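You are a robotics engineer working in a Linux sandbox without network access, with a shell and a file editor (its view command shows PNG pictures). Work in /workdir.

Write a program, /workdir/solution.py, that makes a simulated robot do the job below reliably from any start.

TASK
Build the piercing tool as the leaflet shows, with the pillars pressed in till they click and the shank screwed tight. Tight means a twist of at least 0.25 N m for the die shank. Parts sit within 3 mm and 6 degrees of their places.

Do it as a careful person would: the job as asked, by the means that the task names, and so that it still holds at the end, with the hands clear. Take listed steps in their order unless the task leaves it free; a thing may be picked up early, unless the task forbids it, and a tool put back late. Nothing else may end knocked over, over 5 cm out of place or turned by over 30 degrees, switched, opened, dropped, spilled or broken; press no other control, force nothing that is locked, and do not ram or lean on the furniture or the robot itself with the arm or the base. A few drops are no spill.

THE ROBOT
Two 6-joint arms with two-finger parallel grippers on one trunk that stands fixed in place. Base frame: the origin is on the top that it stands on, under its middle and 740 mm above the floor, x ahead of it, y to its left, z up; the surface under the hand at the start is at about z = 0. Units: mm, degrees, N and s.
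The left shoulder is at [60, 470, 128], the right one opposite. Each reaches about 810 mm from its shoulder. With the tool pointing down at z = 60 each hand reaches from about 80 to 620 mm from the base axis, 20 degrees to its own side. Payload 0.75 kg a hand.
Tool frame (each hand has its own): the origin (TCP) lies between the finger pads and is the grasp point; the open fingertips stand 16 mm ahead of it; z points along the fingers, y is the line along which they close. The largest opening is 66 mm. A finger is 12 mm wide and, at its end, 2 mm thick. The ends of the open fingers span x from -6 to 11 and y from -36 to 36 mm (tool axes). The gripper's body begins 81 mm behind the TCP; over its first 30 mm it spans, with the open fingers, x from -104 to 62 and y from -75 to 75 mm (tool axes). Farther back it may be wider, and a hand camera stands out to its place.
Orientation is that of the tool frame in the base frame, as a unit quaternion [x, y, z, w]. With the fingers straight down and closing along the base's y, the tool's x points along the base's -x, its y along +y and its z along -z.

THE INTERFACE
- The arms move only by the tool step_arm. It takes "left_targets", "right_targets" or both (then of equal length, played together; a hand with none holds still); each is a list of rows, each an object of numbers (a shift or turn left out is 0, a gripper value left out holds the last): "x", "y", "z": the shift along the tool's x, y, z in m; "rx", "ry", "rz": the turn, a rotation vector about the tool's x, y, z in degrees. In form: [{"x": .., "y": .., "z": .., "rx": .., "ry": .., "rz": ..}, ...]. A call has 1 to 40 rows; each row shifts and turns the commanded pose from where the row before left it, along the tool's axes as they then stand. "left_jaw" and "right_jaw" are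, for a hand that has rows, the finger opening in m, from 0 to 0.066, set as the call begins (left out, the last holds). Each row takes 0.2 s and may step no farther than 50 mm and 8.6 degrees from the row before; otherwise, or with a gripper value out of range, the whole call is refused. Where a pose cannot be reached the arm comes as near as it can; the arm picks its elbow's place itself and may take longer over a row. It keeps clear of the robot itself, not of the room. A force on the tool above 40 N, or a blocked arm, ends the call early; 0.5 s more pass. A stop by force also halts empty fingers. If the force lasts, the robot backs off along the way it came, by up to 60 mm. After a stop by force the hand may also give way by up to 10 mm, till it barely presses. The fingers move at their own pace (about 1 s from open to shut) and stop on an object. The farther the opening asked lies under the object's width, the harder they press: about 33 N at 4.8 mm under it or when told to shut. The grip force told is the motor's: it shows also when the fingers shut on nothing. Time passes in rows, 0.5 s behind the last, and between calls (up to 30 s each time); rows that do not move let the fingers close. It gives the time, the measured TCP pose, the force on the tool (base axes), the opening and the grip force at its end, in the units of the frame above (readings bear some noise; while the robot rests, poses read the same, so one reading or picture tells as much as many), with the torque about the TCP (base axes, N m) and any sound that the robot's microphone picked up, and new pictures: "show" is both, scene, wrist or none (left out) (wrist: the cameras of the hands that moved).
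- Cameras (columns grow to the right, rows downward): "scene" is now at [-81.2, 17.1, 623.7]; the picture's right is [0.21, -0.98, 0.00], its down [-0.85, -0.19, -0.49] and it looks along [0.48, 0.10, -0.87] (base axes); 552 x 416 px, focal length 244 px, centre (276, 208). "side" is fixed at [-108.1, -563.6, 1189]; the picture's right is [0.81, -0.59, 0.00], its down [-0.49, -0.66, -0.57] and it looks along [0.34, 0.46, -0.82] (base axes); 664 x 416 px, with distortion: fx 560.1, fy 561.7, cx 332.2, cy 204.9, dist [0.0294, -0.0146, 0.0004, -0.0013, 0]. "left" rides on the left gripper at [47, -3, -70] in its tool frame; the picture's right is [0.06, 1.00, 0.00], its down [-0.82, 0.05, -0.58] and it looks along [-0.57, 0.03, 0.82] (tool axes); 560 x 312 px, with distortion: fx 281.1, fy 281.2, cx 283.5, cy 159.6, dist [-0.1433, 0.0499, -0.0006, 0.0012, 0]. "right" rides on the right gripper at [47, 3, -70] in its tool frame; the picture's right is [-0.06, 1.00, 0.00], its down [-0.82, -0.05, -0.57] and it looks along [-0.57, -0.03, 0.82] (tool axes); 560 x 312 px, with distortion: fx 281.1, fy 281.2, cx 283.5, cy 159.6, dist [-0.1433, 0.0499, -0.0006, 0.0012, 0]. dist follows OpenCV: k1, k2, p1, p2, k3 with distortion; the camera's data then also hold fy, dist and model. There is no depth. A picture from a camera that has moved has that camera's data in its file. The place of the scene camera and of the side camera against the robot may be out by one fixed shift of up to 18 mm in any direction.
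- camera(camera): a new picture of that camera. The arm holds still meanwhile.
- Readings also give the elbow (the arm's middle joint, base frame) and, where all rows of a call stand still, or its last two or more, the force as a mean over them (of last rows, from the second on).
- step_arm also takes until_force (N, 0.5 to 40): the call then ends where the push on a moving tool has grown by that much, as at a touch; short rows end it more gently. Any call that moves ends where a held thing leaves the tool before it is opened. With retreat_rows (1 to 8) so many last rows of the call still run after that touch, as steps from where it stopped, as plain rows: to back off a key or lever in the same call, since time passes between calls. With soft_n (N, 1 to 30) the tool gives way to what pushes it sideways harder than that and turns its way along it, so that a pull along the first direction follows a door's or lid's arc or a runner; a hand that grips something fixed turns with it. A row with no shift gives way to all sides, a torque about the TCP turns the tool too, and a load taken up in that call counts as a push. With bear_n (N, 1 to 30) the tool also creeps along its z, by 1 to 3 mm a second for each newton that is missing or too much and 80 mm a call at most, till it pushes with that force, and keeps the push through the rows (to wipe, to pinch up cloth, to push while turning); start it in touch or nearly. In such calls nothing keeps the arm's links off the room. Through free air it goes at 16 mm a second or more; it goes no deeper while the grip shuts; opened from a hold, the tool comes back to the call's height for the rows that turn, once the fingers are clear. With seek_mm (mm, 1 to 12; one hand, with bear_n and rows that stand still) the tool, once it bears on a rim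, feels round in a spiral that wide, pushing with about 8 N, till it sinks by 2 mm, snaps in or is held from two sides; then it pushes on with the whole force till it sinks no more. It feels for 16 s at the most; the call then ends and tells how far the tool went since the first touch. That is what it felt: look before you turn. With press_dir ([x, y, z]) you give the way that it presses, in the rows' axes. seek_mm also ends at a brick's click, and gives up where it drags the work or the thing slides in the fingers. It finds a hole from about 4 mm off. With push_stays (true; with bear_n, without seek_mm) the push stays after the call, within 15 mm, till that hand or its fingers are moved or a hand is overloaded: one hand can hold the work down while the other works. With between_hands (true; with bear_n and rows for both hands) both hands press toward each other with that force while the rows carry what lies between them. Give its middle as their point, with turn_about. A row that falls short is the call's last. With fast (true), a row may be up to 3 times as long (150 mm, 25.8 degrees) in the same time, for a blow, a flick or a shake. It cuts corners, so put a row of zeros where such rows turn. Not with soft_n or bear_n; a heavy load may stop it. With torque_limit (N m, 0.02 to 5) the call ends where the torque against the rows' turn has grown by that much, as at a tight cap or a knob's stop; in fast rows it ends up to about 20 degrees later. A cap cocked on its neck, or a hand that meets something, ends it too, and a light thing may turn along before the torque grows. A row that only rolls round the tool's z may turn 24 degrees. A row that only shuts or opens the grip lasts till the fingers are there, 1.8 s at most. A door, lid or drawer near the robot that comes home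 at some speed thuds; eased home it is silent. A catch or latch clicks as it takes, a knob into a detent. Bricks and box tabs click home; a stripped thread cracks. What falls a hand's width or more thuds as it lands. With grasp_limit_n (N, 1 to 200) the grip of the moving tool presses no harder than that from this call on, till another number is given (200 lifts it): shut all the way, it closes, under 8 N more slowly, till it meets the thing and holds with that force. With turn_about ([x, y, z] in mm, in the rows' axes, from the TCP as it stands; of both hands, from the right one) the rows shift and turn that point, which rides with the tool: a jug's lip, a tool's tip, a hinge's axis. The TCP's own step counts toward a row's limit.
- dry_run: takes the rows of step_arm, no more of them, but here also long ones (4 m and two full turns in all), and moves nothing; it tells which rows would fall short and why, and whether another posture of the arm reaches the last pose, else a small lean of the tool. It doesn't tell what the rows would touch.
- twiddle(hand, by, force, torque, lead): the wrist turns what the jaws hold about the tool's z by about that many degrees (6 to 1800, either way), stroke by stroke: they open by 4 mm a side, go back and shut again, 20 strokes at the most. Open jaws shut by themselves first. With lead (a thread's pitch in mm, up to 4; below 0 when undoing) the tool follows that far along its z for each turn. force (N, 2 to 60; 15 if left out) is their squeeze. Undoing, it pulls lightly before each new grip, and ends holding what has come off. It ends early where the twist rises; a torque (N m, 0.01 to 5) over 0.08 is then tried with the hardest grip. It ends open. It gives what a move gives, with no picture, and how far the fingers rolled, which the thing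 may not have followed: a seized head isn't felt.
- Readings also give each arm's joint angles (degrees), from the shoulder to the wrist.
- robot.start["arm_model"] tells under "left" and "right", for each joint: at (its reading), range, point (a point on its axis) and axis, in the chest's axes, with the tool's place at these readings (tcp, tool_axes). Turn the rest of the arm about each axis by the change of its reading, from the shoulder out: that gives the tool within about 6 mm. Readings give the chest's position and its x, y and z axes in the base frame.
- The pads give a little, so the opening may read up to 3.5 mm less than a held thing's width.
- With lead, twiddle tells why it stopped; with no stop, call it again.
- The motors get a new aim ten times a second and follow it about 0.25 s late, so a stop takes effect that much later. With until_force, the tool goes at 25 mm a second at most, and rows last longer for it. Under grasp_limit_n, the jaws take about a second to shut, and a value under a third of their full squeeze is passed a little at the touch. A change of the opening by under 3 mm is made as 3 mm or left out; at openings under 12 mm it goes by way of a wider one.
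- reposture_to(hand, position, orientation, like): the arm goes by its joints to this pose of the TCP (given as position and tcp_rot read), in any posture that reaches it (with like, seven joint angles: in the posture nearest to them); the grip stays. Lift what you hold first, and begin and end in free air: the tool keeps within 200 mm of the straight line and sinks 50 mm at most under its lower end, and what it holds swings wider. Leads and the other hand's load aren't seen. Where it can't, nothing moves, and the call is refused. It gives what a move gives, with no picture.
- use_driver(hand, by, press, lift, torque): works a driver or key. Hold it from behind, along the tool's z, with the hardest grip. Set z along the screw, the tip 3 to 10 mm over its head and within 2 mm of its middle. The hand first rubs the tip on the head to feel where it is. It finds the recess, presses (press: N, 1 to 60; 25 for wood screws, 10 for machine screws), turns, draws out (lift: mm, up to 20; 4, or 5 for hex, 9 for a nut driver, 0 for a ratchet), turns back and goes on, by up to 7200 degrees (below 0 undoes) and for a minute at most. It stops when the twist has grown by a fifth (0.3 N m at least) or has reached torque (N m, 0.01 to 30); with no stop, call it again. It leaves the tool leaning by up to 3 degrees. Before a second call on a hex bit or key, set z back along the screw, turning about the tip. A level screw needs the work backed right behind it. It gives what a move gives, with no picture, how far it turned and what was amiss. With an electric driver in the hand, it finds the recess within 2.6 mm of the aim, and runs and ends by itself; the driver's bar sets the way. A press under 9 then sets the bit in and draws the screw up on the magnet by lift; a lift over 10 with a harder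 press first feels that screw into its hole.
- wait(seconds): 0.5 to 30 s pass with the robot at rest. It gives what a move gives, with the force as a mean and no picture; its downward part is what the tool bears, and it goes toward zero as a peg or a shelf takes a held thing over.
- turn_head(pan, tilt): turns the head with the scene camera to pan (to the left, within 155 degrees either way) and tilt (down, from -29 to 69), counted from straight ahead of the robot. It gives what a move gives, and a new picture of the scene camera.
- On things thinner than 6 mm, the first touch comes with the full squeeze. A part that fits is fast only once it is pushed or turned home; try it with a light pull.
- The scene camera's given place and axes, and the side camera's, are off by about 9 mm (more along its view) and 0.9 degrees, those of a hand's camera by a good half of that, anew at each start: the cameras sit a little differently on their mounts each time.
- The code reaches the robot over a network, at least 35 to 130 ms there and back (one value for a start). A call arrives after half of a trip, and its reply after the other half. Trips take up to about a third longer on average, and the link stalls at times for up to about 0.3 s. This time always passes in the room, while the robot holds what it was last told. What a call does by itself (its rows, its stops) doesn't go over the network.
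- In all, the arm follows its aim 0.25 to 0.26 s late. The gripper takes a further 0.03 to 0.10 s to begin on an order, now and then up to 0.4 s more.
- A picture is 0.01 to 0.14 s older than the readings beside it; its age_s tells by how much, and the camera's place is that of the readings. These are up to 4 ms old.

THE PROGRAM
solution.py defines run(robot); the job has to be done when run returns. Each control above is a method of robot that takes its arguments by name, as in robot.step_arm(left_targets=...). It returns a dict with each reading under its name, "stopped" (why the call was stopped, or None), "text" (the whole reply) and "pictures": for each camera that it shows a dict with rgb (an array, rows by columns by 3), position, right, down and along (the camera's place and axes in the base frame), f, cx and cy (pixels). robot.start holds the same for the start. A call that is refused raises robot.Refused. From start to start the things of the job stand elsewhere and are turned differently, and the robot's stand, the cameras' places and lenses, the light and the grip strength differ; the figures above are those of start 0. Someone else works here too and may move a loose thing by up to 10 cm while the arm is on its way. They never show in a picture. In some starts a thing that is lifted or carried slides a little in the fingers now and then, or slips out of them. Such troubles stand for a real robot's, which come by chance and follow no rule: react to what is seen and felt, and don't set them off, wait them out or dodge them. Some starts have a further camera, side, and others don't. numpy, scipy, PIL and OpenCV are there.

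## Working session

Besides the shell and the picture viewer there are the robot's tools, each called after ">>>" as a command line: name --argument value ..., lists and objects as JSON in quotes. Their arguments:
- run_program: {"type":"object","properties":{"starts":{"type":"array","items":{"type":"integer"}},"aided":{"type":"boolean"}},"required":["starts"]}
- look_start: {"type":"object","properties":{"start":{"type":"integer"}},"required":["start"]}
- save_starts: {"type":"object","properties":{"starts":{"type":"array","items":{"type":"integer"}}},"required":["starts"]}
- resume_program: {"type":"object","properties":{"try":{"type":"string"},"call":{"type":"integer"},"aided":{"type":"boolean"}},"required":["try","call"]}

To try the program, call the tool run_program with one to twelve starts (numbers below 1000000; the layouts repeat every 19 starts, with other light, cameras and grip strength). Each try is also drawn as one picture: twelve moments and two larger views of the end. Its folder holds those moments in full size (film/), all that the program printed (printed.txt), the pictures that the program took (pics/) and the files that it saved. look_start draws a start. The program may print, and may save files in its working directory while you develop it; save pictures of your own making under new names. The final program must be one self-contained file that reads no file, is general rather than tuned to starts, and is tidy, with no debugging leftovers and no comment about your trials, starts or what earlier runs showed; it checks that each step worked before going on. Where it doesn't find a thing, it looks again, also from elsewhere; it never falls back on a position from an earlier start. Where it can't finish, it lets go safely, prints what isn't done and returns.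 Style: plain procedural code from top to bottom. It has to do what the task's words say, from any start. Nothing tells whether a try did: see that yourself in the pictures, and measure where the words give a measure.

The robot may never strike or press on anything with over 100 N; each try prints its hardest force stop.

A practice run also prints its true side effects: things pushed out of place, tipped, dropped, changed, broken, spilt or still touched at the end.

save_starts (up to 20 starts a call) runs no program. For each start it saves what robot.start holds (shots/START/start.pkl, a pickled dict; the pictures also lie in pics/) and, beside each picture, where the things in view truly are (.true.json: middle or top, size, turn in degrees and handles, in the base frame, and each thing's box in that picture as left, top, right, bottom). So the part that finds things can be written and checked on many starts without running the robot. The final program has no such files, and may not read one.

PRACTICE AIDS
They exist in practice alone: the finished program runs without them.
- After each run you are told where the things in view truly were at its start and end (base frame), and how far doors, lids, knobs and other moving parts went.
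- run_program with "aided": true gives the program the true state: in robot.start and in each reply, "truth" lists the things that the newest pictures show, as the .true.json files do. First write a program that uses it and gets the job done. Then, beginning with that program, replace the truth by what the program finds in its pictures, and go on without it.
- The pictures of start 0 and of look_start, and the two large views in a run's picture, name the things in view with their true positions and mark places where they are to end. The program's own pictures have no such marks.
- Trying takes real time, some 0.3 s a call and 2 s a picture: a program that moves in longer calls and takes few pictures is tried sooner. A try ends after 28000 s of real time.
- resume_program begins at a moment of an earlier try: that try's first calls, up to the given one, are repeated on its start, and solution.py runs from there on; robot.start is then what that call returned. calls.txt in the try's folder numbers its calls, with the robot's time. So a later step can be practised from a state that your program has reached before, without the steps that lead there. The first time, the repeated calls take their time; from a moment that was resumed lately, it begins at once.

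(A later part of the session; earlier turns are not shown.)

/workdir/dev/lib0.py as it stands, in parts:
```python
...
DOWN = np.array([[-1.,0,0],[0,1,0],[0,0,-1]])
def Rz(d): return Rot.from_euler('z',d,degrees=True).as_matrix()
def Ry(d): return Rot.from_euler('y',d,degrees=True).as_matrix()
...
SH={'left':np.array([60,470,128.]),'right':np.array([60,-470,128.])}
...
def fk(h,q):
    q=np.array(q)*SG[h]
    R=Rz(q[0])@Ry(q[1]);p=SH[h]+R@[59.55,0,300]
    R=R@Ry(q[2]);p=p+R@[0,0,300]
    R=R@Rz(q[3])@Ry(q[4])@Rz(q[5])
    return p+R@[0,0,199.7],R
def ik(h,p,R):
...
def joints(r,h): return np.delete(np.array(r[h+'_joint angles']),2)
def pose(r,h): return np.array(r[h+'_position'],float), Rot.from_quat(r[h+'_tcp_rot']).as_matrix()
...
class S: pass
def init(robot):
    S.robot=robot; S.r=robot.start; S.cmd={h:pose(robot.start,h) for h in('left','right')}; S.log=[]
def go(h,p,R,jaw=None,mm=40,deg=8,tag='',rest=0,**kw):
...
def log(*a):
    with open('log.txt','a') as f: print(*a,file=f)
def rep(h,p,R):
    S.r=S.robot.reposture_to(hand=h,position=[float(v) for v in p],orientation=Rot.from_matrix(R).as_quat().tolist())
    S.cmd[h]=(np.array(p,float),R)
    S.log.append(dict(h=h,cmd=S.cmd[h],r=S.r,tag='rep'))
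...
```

```bash
cd /workdir; cat $(ls -d runs/*|tail -1)/log.txt | sed 's/w 0.. None \[\]//; s/^left//'
```

```text
  t 4.5 cmd [330. 330. 220.] err [ 0.2 -1.  -5.9] dq [ 0.19  0.99  0.11 -0.1   0.1   0.09] F [1.7, -1.0, 0.9] 
  t 6.3 cmd [400. 120. 150.] err [-1.4  1.6 -8.5] dq [ 0.07  0.86  0.18 -0.1   0.45 -0.33] F [-2.6, 2.6, -0.7] 
  t 8.1 cmd [400. 120.  40.] err [ 0.9 -0.1 -7.2] dq [-0.03  1.23 -0.6  -0.1   0.27 -0.23] F [-0.4, -1.1, 0.9] 
 press t 10.1 cmd [400. 120.  25.] err [-0.7  1.5 -5.3] dq [-0.03  0.66 -0.15 -0.1   0.29 -0.23] F [0.0, -0.9, 0.9] 
 press t 11.9 cmd [400. 120.  15.] err [-0.9  1.8 -0.6] dq [-0.03  0.13 -0.16 -0.1   0.73 -0.23] F [-0.3, 2.0, 12.4] 
 press t 13.5 cmd [400. 120.  10.] err [-0.9  1.8  4.4] dq [-0.03 -0.4  -0.24 -0.1   1.14 -0.23] F [-3.6, 3.4, 16.7] 
 press t 15.1 cmd [400. 120.   5.] err [-1.   1.8  9.4] dq [-0.03 -0.95 -0.2  -0.1   1.55 -0.23] F [-5.5, 6.1, 21.2] 
 press t 16.7 cmd [400. 120.   0.] err [-1.   1.9 14.4] dq [-0.03 -1.6  -0.14 -0.1   1.84 -0.23] F [-8.7, 9.2, 27.8] 
 press t 18.4 cmd [400. 120.  -5.] err [-1.   1.9 19.4] dq [-0.03 -2.06 -0.37 -0.1   2.54 -0.23] F [-12.9, 12.6, 34.3] 
  t 19.8 cmd [400. 120. 150.] err [ -1.9   1.7 -20.9] dq [ 0.07  1.96  0.78 -0.1   0.05 -0.13] F [0.4, 0.2, -1.7] 
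  t 21.9 cmd [300. 340. 150.] err [-1.8 -4.  -6.6] dq [ 1.06  1.16  0.22 -0.1  -0.28  0.96] F [2.0, -0.8, 0.4] 
  t 23.7 cmd [300. 340.  40.] err [-3.  -1.2  0.8] dq [ 0.66 -0.23  0.12 -0.2   0.51  0.56] F [-0.3, 0.0, 1.0] 
 press t 25.7 cmd [300. 340.  25.] err [-2.7 -0.1 -1.4] dq [ 0.36  0.17  0.17 -0.2   0.16  0.26] F [-0.1, 0.4, 1.1] 
 press t 27.5 cmd [300. 340.  15.] err [-2.  -0.3  0. ] dq [ 0.36 -0.09  0.08 -0.2   0.41  0.36] F [-0.6, -0.6, 7.1] 
 press t 29.1 cmd [300. 340.  10.] err [-2.  -0.3  4.9] dq [ 0.36 -0.89 -0.23 -0.2   1.43  0.36] F [-7.7, 3.4, 26.0] 
 press t 30.2 cmd [300. 340.   5.] err [-2.7 -1.9 10.5] dq [ 0.56 -1.72 -0.53  0.1   2.65  0.16] F [0.0, -0.5, 0.6] w 0.0 stopped in row 3 (left hand): the force on the tool passed its limit at 49 N (the readings are from after the stop); the commanded pose is now the measured one []
  t 31.6 cmd [300. 340. 150.] err [-5.4 -0.9  3. ] dq [ 0.66 -0.04 -0.58  0.1   1.92  0.36] F [-0.1, 0.7, -1.4] 
  t 33.6 cmd [400. 120. 150.] err [-4.4  1.9  5.6] dq [ 0.27 -0.24 -0.62  0.    1.95 -0.03] F [-2.7, 3.5, -1.6] 
  t 35.4 cmd [400. 120.  40.] err [-2.7  0.6 10.8] dq [ 0.27 -1.07 -0.4  -0.1   1.77  0.07] F [0.7, -0.2, 0.6] 
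until t 38.0 [399.7, 118.2, 14.3] [46.  34.4 80.9 -0.1 65.  45.9] F [-0.1, -0.1, 2.8] [-0.03, -0.01, -0.01] stopped in row 10 (left hand): the force on the tool changed by as much as was asked; the commanded pose now lies on the row's line, as far along as the tool got [('stops so far', '1, the hardest at 49 N'), ('stopped in row 10 (left hand)', "the force on the tool changed by as much as was asked; the commanded pose now lies on the row's line, as far along as the tool got")]
rest t 39.4 [399.8, 118.4, 14.3] [46.1 34.4 80.9 -0.2 65.  45.9] F [0.5, 0.4, -0.8] [-0.04, 0.0, -0.02] None [('left_mean force', [-0.61, 0.04, 0.28]), ('right_mean force', [0.01, -0.14, -0.04]), ('stops so far', '1, the hardest at 49 N')]
up40 t 41.2 [395.7, 122.5, 42.8] [46.1 31.9 79.3 -0.2 70.4 45.9] F [0.2, -0.3, -2.1] [-0.06, 0.01, -0.01] None [('left_mean force', [-0.01, 0.58, -1.34]), ('right_mean force', [0.18, 0.19, -0.07]), ('stops so far', '1, the hardest at 49 N')]
down20 t 43.4 [400.9, 117.2, 40.0] [46.1 32.2 79.5 -0.2 67.9 46. ] F [-0.1, -0.7, 1.5] [0.05, 0.03, -0.04] None [('left_mean force', [0.15, -0.3, 1.0]), ('right_mean force', [0.01, -0.08, 0.19]), ('stops so far', '1, the hardest at 49 N')]
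bear10 t 48.0 [401.2, 116.5, 14.2] [46.1 34.2 81.2 -0.3 63.9 46.1] F [-1.9, 1.3, 11.5] [0.11, 0.06, -0.01] None [('left_mean force', [-1.32, 1.58, 7.98]), ('right_mean force', [-0.04, 0.03, -0.06]), ('stops so far', '1, the hardest at 49 N')]
rest t 49.4 [401.2, 116.5, 14.2] [46.1 34.2 81.3 -0.3 63.8 46.1] F [-1.7, 1.9, 11.8] [0.12, 0.08, 0.0] None [('left_mean force', [-1.78, 2.14, 11.79]), ('right_mean force', [-0.2, 0.03, -0.08]), ('stops so far', '1, the hardest at 49 N')]
bear25 t 54.0 [401.1, 116.1, 14.2] [46.1 34.  81.6 -0.2 63.3 46.1] F [-7.0, 8.2, 24.8] [0.23, 0.18, 0.02] None [('left_mean force', [-7.34, 8.14, 24.59]), ('right_mean force', [0.12, -0.01, -0.03]), ('stops so far', '1, the hardest at 49 N')]
rest t 55.4 [401.1, 116.1, 14.2] [46.1 34.  81.6 -0.2 63.3 46.1] F [-8.9, 9.1, 25.6] [0.22, 0.17, 0.06] None [('left_mean force', [-7.64, 8.66, 25.13]), ('right_mean force', [-0.06, 0.01, -0.04]), ('stops so far', '1, the hardest at 49 N')]
seek t 72.3 [401.0, 115.9, 14.3] [46.2 33.9 81.7 -0.3 63.2 45.7] F [-1.8, 3.8, 9.9] [0.01, -0.09, 0.02] None [('left_mean force', [0.86, 2.05, 9.18]), ('right_mean force', [0.05, 0.06, 0.07]), ('the left tool went since the first touch', [-0.4, -0.1, 0.1]), ('stops so far', '1, the hardest at 49 N')]
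rest t 73.7 [401.0, 115.9, 14.3] [46.2 34.  81.6 -0.3 63.3 45.7] F [-0.7, 3.9, 9.3] [0.0, -0.05, 0.0] None [('left_mean force', [-1.54, 4.0, 9.08]), ('right_mean force', [-0.16, -0.03, -0.04]), ('stops so far', '1, the hardest at 49 N')]
up40 t 75.5 [394.7, 119.7, 33.1] [46.4 32.9 79.6 -0.2 69.1 46.3] F [-1.0, 0.0, -0.8] [-0.01, -0.05, -0.02] None [('left_mean force', [0.15, 0.0, -1.74]), ('right_mean force', [-0.32, -0.22, 0.05]), ('stops so far', '1, the hardest at 49 N')]
up60 t 77.5 [395.9, 118.0, 93.4] [46.4 29.5 73.3 -0.2 78.8 46.3] F [0.9, -0.3, -2.0] [0.02, -0.06, 0.0] None [('left_mean force', [-0.03, 0.03, -1.43]), ('right_mean force', [0.06, -0.08, -0.28]), ('stops so far', '1, the hardest at 49 N')]
```

```bash
cd /workdir; cat dev/lib0.py > solution.py; cat >> solution.py <<'EOF'
def run(robot):
    init(robot)
    h='left'
    rep(h,[330,330,220],DOWN)
    c=np.array([350,80,180.])
    for step,mm,n in ((0.3,1,16),(1,1,16),(3,3,12),(3,0.5,12),(8,1,8),(8,8,8)):
        go(h,c+[0,0,10],DOWN); go(h,c,DOWN,mm=3,rest=3); go(h,c-[0,0,20],DOWN,mm=3,rest=3)
        for k in range(n):
            go(h,c-[0,0,20+step*(k+1)],DOWN,mm=mm+.01,rest=2,tag=f's{step}_{mm}')
    rng=np.random.default_rng(1)
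    for h,sg in (('left',1),('right',-1)):
      if sg<0: go('left',[300,400,250],DOWN); rep(h,[330,-330,220],DOWN)
      for k in range(36):
        a=np.radians(rng.uniform(-75,-10));r=rng.uniform(250,530)
        c=np.array([60+r*np.cos(a),sg*(470+r*np.sin(a)),rng.uniform(170,200)])
        R=Rz(rng.uniform(-60,60))@Ry(-rng.choice([0,0,15]))@DOWN
        if go(h,c,R,mm=30,rest=2,tag='far') is None: continue
        q=ik(h,c,R)
        for j in range(2):
            s=rng.choice([-1,1],6);q=q+s*[.9,2,1.3,.6,.8,1.4]
            if q[2]<15: break
            go(h,*fk(h,q),mm=3,rest=3,tag='near')
    pickle.dump(S.log,open('log.pkl','wb'))
EOF
```

```text
(no output)
```

>>> run_program --starts '[2]'

```text
start 2: the program ran to its end; ended at 709 s after 309 calls; force stops 0; side effects: none; picture: runs/010_start2/film.png
truly, at the start (base frame, mm): die shoe middle [352.0, 24.0, 12.0], turned -88.0 degrees; die block middle [490.0, 417.0, 8.0], turned -34.0 degrees; stripper bridge middle [449.0, 169.0, 9.0], turned 179.0 degrees; punch plate middle [283.0, 228.0, 17.0], turned -91.0 degrees; dowel pin middle [449.0, -132.0, 31.0], turned -89.0 degrees; die button middle [430.0, 5.0, 11.0], turned 126.0 degrees; die spring middle [239.0, 15.0, 20.0], turned -92.0 degrees; pillar bush middle [444.0, 67.0, 12.0], turned -59.0 degrees; piercing punch middle [438.0, -252.0, 19.0], turned 36.0 degrees; dowel pin middle [449.0, -178.0, 31.0], turned -89.0 degrees; die button middle [493.0, -11.0, 11.0], turned -33.0 degrees; die spring middle [389.0, 344.0, 20.0], turned 3.0 degrees; pillar bush middle [169.0, -13.0, 12.0], turned 168.0 degrees; piercing punch middle [343.0, -215.0, 19.0], turned 69.0 degrees; die shank middle [360.0, 229.0,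 21.0], turned 107.0 degrees; guide pillar middle [497.0, -132.0, 56.0], turned -89.0 degrees
truly, at the end (base frame, mm): die shoe middle [352.0, 24.0, 12.0], turned -88.0 degrees; die block middle [490.0, 417.0, 8.0], turned -34.0 degrees; stripper bridge middle [449.0, 169.0, 9.0], turned 179.0 degrees; punch plate middle [283.0, 228.0, 17.0], turned -91.0 degrees; dowel pin middle [449.0, -132.0, 31.0], turned -89.0 degrees; die button middle [430.0, 5.0, 11.0], turned 126.0 degrees; die spring middle [239.0, 15.0, 20.0], turned -92.0 degrees; pillar bush middle [444.0, 67.0, 12.0], turned -59.0 degrees; piercing punch middle [438.0, -252.0, 19.0], turned 36.0 degrees; dowel pin middle [449.0, -178.0, 31.0], turned -89.0 degrees; die button middle [493.0, -11.0, 11.0], turned -33.0 degrees; die spring middle [389.0, 344.0, 20.0], turned 3.0 degrees; pillar bush middle [169.0, -13.0, 12.0], turned 168.0 degrees; piercing punch middle [343.0, -215.0, 19.0], turned 69.0 degrees; die shank middle [360.0, 229.0, 21.0], turned 107.0 degrees; guide pillar middle [497.0, -132.0, 56.0], turned -89.0 degrees
```

```bash
cd /workdir; R=$(ls -d runs/*|tail -1); cd dev; python3 -c "
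from lib0 import *
L=pickle.load(open('../$R/log.pkl','rb'))
for tag in dict.fromkeys(l['tag'] for l in L if l['tag'][:1]=='s'):
    l=[x for x in L if x['tag']==tag]
    e=np.array([pose(x['r'],'left')[0]-x['cmd'][0] for x in l]);dq=np.array([joints(x['r'],'left')-ik('left',*x['cmd']) for x in l])
    print(tag,'mean',e.mean(0),'step sd',np.diff(e,axis=0).std(0)/1.41,'dq',dq.mean(0),dq.std(0))
    if tag in('s0.3_1','s1_1'): print(e.T)
for h in ('left','right'):
    X=[[] for j in range(6)];Y=[[] for j in range(6)]
    for a,b in zip(L,L[1:]):
        if b['tag']=='near' and b['h']==h:
            q=joints(b['r'],h);qc=ik(h,*b['cmd']);s=np.sign(qc-ik(h,*a['cmd']));mv=q-joints(a['r'],h)
            p,R=pose(b['r'],h);w=p-R[:,2]*199.7;rw=np.hypot(*(w-SH[h])[:2]);re=np.hypot(*(np.array(b['r'][h+'_elbow'])-SH[h])[:2])*np.sign(q[1]+11.2);rp=np.hypot(*(p-SH[h])[:2])
            for j in range(6):
                if mv[j]*s[j]>0.12:
                    g=[0,(rw+0.4*re+0.3*(rp-rw))/500,(rw-re+0.3*(rp-rw))/300,0,(rp-rw)/100,0][j]
                    X[j].append([1,s[j],g,s[j]*g]);Y[j].append(q[j]-qc[j])
    for j in range(6):
        x,y=np.array(X[j]),np.array(Y[j]);c=np.linalg.lstsq(x,y,rcond=None)[0];print(h,j,len(y),c,(y-x@c).std().round(2))
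"
```

```text
s0.3_1 mean [-0.38  0.68 -7.01] step sd [0.08 0.11 0.05] dq [ 0.03  0.63  0.34 -0.1  -0.04 -0.17] [0.   0.04 0.11 0.   0.11 0.  ]
[[-0.4 -0.4 -0.5 -0.6 -0.5 -0.6 -0.7 -0.4 -0.3 -0.3 -0.4 -0.4 -0.2 -0.2 -0.1 -0.1]
 [ 0.7  0.8  0.9  1.1  0.9  1.   0.7  0.4  0.5  0.5  0.6  0.6  0.4  0.5  0.6  0.7]
 [-7.5 -7.4 -7.3 -7.3 -7.2 -7.1 -7.  -7.1 -7.  -7.  -6.8 -6.8 -6.7 -6.7 -6.7 -6.6]]
s1_1 mean [-0.41  0.74 -7.68] step sd [0.14 0.17 0.47] dq [ 0.03  0.7   0.35  0.   -0.07 -0.17] [0.   0.05 0.14 0.   0.11 0.  ]
[[-0.2 -0.2 -0.2 -0.2 -0.3 -0.1 -0.3 -0.9 -0.8 -0.8 -0.6 -0.6 -0.3 -0.4 -0.3 -0.3]
 [ 0.7  0.6  0.6  0.5  0.5  0.6  0.6  1.3  1.2  0.8  1.   1.   0.7  0.5  0.6  0.7]
 [-8.6 -7.8 -7.8 -7.3 -7.3 -7.2 -7.2 -9.  -8.4 -8.3 -8.6 -7.7 -6.9 -6.7 -6.6 -7.4]]
s3_3 mean [-0.3   0.84 -7.98] step sd [0.13 0.22 0.41] dq [ 0.03  0.64  0.45  0.   -0.22 -0.17] [0.   0.11 0.13 0.   0.1  0.  ]
s3_0.5 mean [-0.25  0.76 -9.88] step sd [0.23 0.35 0.7 ] dq [ 0.03  0.94  0.38  0.   -0.14 -0.17] [0.   0.25 0.2  0.   0.13 0.  ]
s8_1 mean [-0.3   1.24 -8.05] step sd [0.23 0.24 0.97] dq [-0.07  0.67  0.45  0.   -0.22 -0.17] [0.   0.27 0.07 0.   0.07 0.  ]
s8_8 mean [-0.35  1.45 -9.48] step sd [0.3  0.47 0.96] dq [-0.07  0.71  0.69  0.   -0.46 -0.17] [0.   0.29 0.18 0.   0.13 0.  ]
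left 0 61 [-0.1  -0.34  0.    0.  ] 0.12
left 1 71 [ 0.49 -0.01  0.61 -0.64] 0.18
left 2 67 [ 1.59 -0.35 -0.62 -0.05] 0.42
left 3 68 [ 0.18 -0.12  0.    0.  ] 0.18
left 4 71 [-0.36 -0.    0.51 -0.02] 0.27
left 5 70 [-0.03 -0.31  0.    0.  ] 0.19
right 0 71 [ 0.19 -0.19  0.    0.  ] 0.16
right 1 70 [-0.3  -0.02  1.16 -0.62] 0.2
right 2 62 [ 2.04  0.21 -1.27 -0.65] 0.31
right 3 70 [-0.03 -0.09  0.    0.  ] 0.14
right 4 70 [-0.07 -0.12  0.25  0.1 ] 0.25
right 5 71 [ 0.18 -0.34  0.    0.  ] 0.23
```

```bash
cd /workdir; R=$(ls -d runs/*|tail -1); grep -n "row" $R/log.txt | cut -c1-40,100-260 | head; grep "near" $R/log.txt | sed -n 1,24p | cut -c1-150; grep "near" $R/log.txt | sed -n 74,90p | cut -c1-150
```

```text
left near t 153.5 cmd [453.8 132.5 163. ] err [ -3.9  -0.5 -12. ] dq [ 0.27  0.33  1.85  0.1  -0.78  0.13] F [-2.6, 2.1, -1.7] w 65.9 None []
left near t 156.5 cmd [460.  140.6 138.3] err [-1.2 -1.6 -8.8] dq [ 0.17  0.63  0.55  0.2  -0.58 -0.67] F [-0.1, 0.1, 1.1] w 65.9 None []
left near t 161.8 cmd [323.  258.7 198.5] err [-1.4 -2.6 -9.7] dq [ 0.52  1.42  0.21 -0.07  0.07  0.65] F [1.6, -1.7, 0.6] w 65.9 None []
left near t 163.7 cmd [317.1 259.4 203.1] err [ 1.6  0.7 -9.5] dq [-0.38  1.32  0.31  0.23 -0.13 -0.65] F [3.1, -1.1, 0.1] w 65.9 None []
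left near t 169.0 cmd [262.  146.9 206. ] err [  3.2   1.  -12. ] dq [-0.37  1.56  0.29 -0.1  -0.06 -0.47] F [1.3, -2.6, 0.2] w 65.9 None []
left near t 171.2 cmd [263.  160.1 212.1] err [  0.2  -1.2 -11.3] dq [ 0.13  1.26  0.59  0.   -0.36  0.23] F [0.5, -2.6, 0.8] w 65.9 None []
left near t 175.9 cmd [440.5 215.  197.8] err [  0.1  -3.8 -17.4] dq [ 0.53  1.82  0.48 -0.3  -0.5   0.45] F [3.8, -3.1, 0.6] w 65.9 None []
left near t 178.8 cmd [442.1 220.  220.6] err [  0.   -0.8 -20.4] dq [ 0.03  1.82  1.08  0.1  -0.4  -0.45] F [1.9, -0.7, -1.2] w 65.9 None []
left near t 183.9 cmd [317.3 275.9 177.4] err [ 0.7  1.8 -4.1] dq [-0.44  0.44  0.23  0.28 -0.1  -0.36] F [0.9, 0.7, 0.7] w 65.9 None []
left near t 186.2 cmd [305.6 277.9 180.3] err [ 1.9  1.3 -8.5] dq [-0.24  1.34  0.23 -0.32 -0.2  -0.26] F [1.9, -1.6, 0.0] w 65.9 None []
left near t 191.0 cmd [335.1 346.7 155.3] err [ 1.1  2.4 -4.5] dq [-0.35  0.46  0.4  -0.2  -0.56  0.23] F [0.3, 0.4, 1.0] w 65.9 None []
left near t 193.1 cmd [324.9 348.5 159.4] err [ 1.5  1.6 -7.5] dq [-0.35  1.26  0.2  -0.1  -0.26 -0.07] F [2.6, -0.6, -0.4] w 65.9 None []
left near t 199.4 cmd [476.  236.  153.4] err [ 1.9  3.6 -6.1] dq [-0.49  0.49  0.39  0.05 -0.39 -0.39] F [0.6, -0.1, 1.7] w 65.9 None []
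left near t 202.4 cmd [481.7 243.7 177.1] err [ -3.1  -0.3 -23.7] dq [ 0.21  2.09  1.09 -0.05 -0.09 -0.19] F [0.7, -0.8, -1.0] w 65.9 None []
left near t 207.9 cmd [270.6 305.3 187.8] err [-1.2  4.5 -7.8] dq [-0.58  0.5   1.09  0.   -0.19 -0.47] F [-1.3, 1.8, -0.6] w 65.9 None []
left near t 209.9 cmd [263.5 313.2 190.2] err [-0.2 -0.8 -6.4] dq [ 0.22  1.    0.39  0.   -0.29  0.03] F [1.6, -1.3, 1.1] w 65.9 None []
left near t 215.2 cmd [316.7 378.5 192.1] err [-2.   0.5 -7.7] dq [-0.07  0.66  0.88  0.3  -0.24 -0.81] F [-1.6, 0.6, -0.8] w 65.9 None []
left near t 217.2 cmd [327.3 377.1 188.9] err [-2.9  0.4 -7.2] dq [ 0.13  0.56  0.88  0.   -0.14 -0.61] F [-2.8, -0.7, -0.7] w 65.9 None []
left near t 221.7 cmd [249.5 265.8 172.6] err [-1.2 -0.8 -2.6] dq [0.28 0.41 0.12 0.   0.07 0.33] F [-0.2, -0.6, 1.2] w 65.9 None []
left near t 223.9 cmd [251.6 253.9 169.1] err [-0.7  4.7 -7. ] dq [-0.52  0.51  0.92 -0.1  -0.03 -0.47] F [-0.7, 2.3, -1.2] w 65.9 None []
left near t 229.8 cmd [313.6 150.1 197.1] err [ -3.   -0.4 -16.7] dq [ 0.22  1.58  1.02  0.3  -0.19 -0.52] F [0.1, -0.8, -0.6] w 65.9 None []
left near t 232.6 cmd [316.4 160.1 175.9] err [-1.9 -1.7 -4. ] dq [ 0.32  0.38  0.32  0.2  -0.29 -0.42] F [0.0, -0.1, 0.0] w 65.9 None []
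left near t 237.3 cmd [299.6 184.8 183.8] err [-3.6  2.2 -7.5] dq [ 0.16  0.39  1.    0.2   0.01 -0.66] F [-2.9, 2.2, 0.2] w 65.9 None []
left near t 239.9 cmd [296.8 182.3 203.5] err [  0.5   3.  -15.2] dq [-0.44  1.59  1.    0.2   0.01  0.14] F [0.5, 0.0, -1.5] w 65.9 None []
right near t 439.5 cmd [ 480.3 -231.5  180.8] err [ -3.5  -0.2 -10.3] dq [ 0.23  0.5   1.16  0.   -0.15 -0.38] F [-3.9, -2.0, -1.4] w 65.9 None []
right near t 445.6 cmd [ 194.8 -117.9  169.4] err [ 1.1 -0.5 -3.2] dq [-0.17  0.24  0.27  0.   -0.21  0.21] F [0.1, 0.4, 0.6] w 65.9 None []
right near t 447.9 cmd [ 205.8 -111.7  162.3] err [-3.3 -4.  -7.9] dq [ 0.13  0.34  1.17  0.3  -0.11  0.31] F [-0.8, -3.4, 0.1] w 65.9 None []
right near t 452.3 cmd [348.2 -47.8 209.2] err [ -0.8   1.9 -16.2] dq [ 0.12  1.91 -0.16  0.02  0.55 -0.45] F [3.1, 5.4, 0.9] w 65.9 None []
right near t 455.4 cmd [356.9 -52.6 184.6] err [-3.2  0.5 -6.1] dq [ 0.22  0.31  0.54  0.42 -0.05  0.15] F [0.2, 0.0, 1.5] w 65.9 None []
right near t 460.9 cmd [ 340.7 -409.5  191.9] err [ 0.9 -0.6 -4.1] dq [-0.18  0.91 -0.08  0.1   0.17 -0.26] F [2.8, 0.2, 0.8] w 65.9 None []
right near t 462.7 cmd [ 346.  -410.9  188.5] err [-5.3 -0.6 -4.7] dq [ 0.22 -0.19  1.02 -0.1   0.17  0.14] F [-2.4, 0.2, -1.3] w 65.9 None []
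right near t 468.0 cmd [ 380.8 -288.6  188.7] err [-0.9  0.7 -8. ] dq [ 0.19  1.21  0.03 -0.1   0.45 -0.22] F [2.5, 2.1, 1.9] w 65.9 None []
right near t 470.6 cmd [ 381.7 -292.4  169.1] err [-1.1  0.1 -1.3] dq [ 0.19  0.11  0.03 -0.1   0.25  0.38] F [-0.5, 0.8, 0.7] w 65.9 None []
right near t 475.2 cmd [ 319.9 -190.4  174. ] err [-1.7  1.3 -1.3] dq [ 0.43  0.24  0.01 -0.1   0.15  0.28] F [0.4, 1.6, 0.8] w 65.9 None []
right near t 478.1 cmd [ 330.1 -191.5  194.1] err [ -4.2   0.1 -13.9] dq [0.43 1.54 0.71 0.   0.45 0.78] F [0.2, -0.1, -1.1] w 65.9 None []
right near t 481.8 cmd [ 377.5 -203.1  166.3] err [-2.7 -3.2 -7. ] dq [-0.06  0.42  0.9  -0.2   0.18 -0.03] F [-1.8, -1.6, -0.9] w 65.9 None []
right near t 484.0 cmd [ 381.8 -193.6  158.2] err [-4.7 -3.9 -7.5] dq [-0.06  0.22  1.2   0.1   0.28  0.67] F [-3.1, -1.6, -1.3] w 65.9 None []
right near t 488.4 cmd [262.8 -51.1 169.6] err [-3.9 -0.6 -8.2] dq [0.4  0.59 0.72 0.12 0.04 0.49] F [-1.5, -3.1, -2.1] w 65.9 None []
right near t 490.7 cmd [253.  -50.8 178.3] err [  0.6   0.2 -13.6] dq [-0.1   1.69 -0.08  0.22  0.34  0.39] F [0.9, 3.2, 0.6] w 65.9 None []
right near t 495.1 cmd [335.3 -40.3 187.2] err [  0.7   1.  -16.9] dq [ 0.04  2.01 -0.22 -0.18  0.42  0.  ] F [2.0, 3.2, 1.1] w 65.9 None []
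right near t 498.2 cmd [330.1 -37.2 162.6] err [-0.3 -1.  -4.9] dq [-0.06  0.51 -0.02  0.22  0.42  0.3 ] F [-0.2, -0.2, 0.9] w 65.9 None []
```

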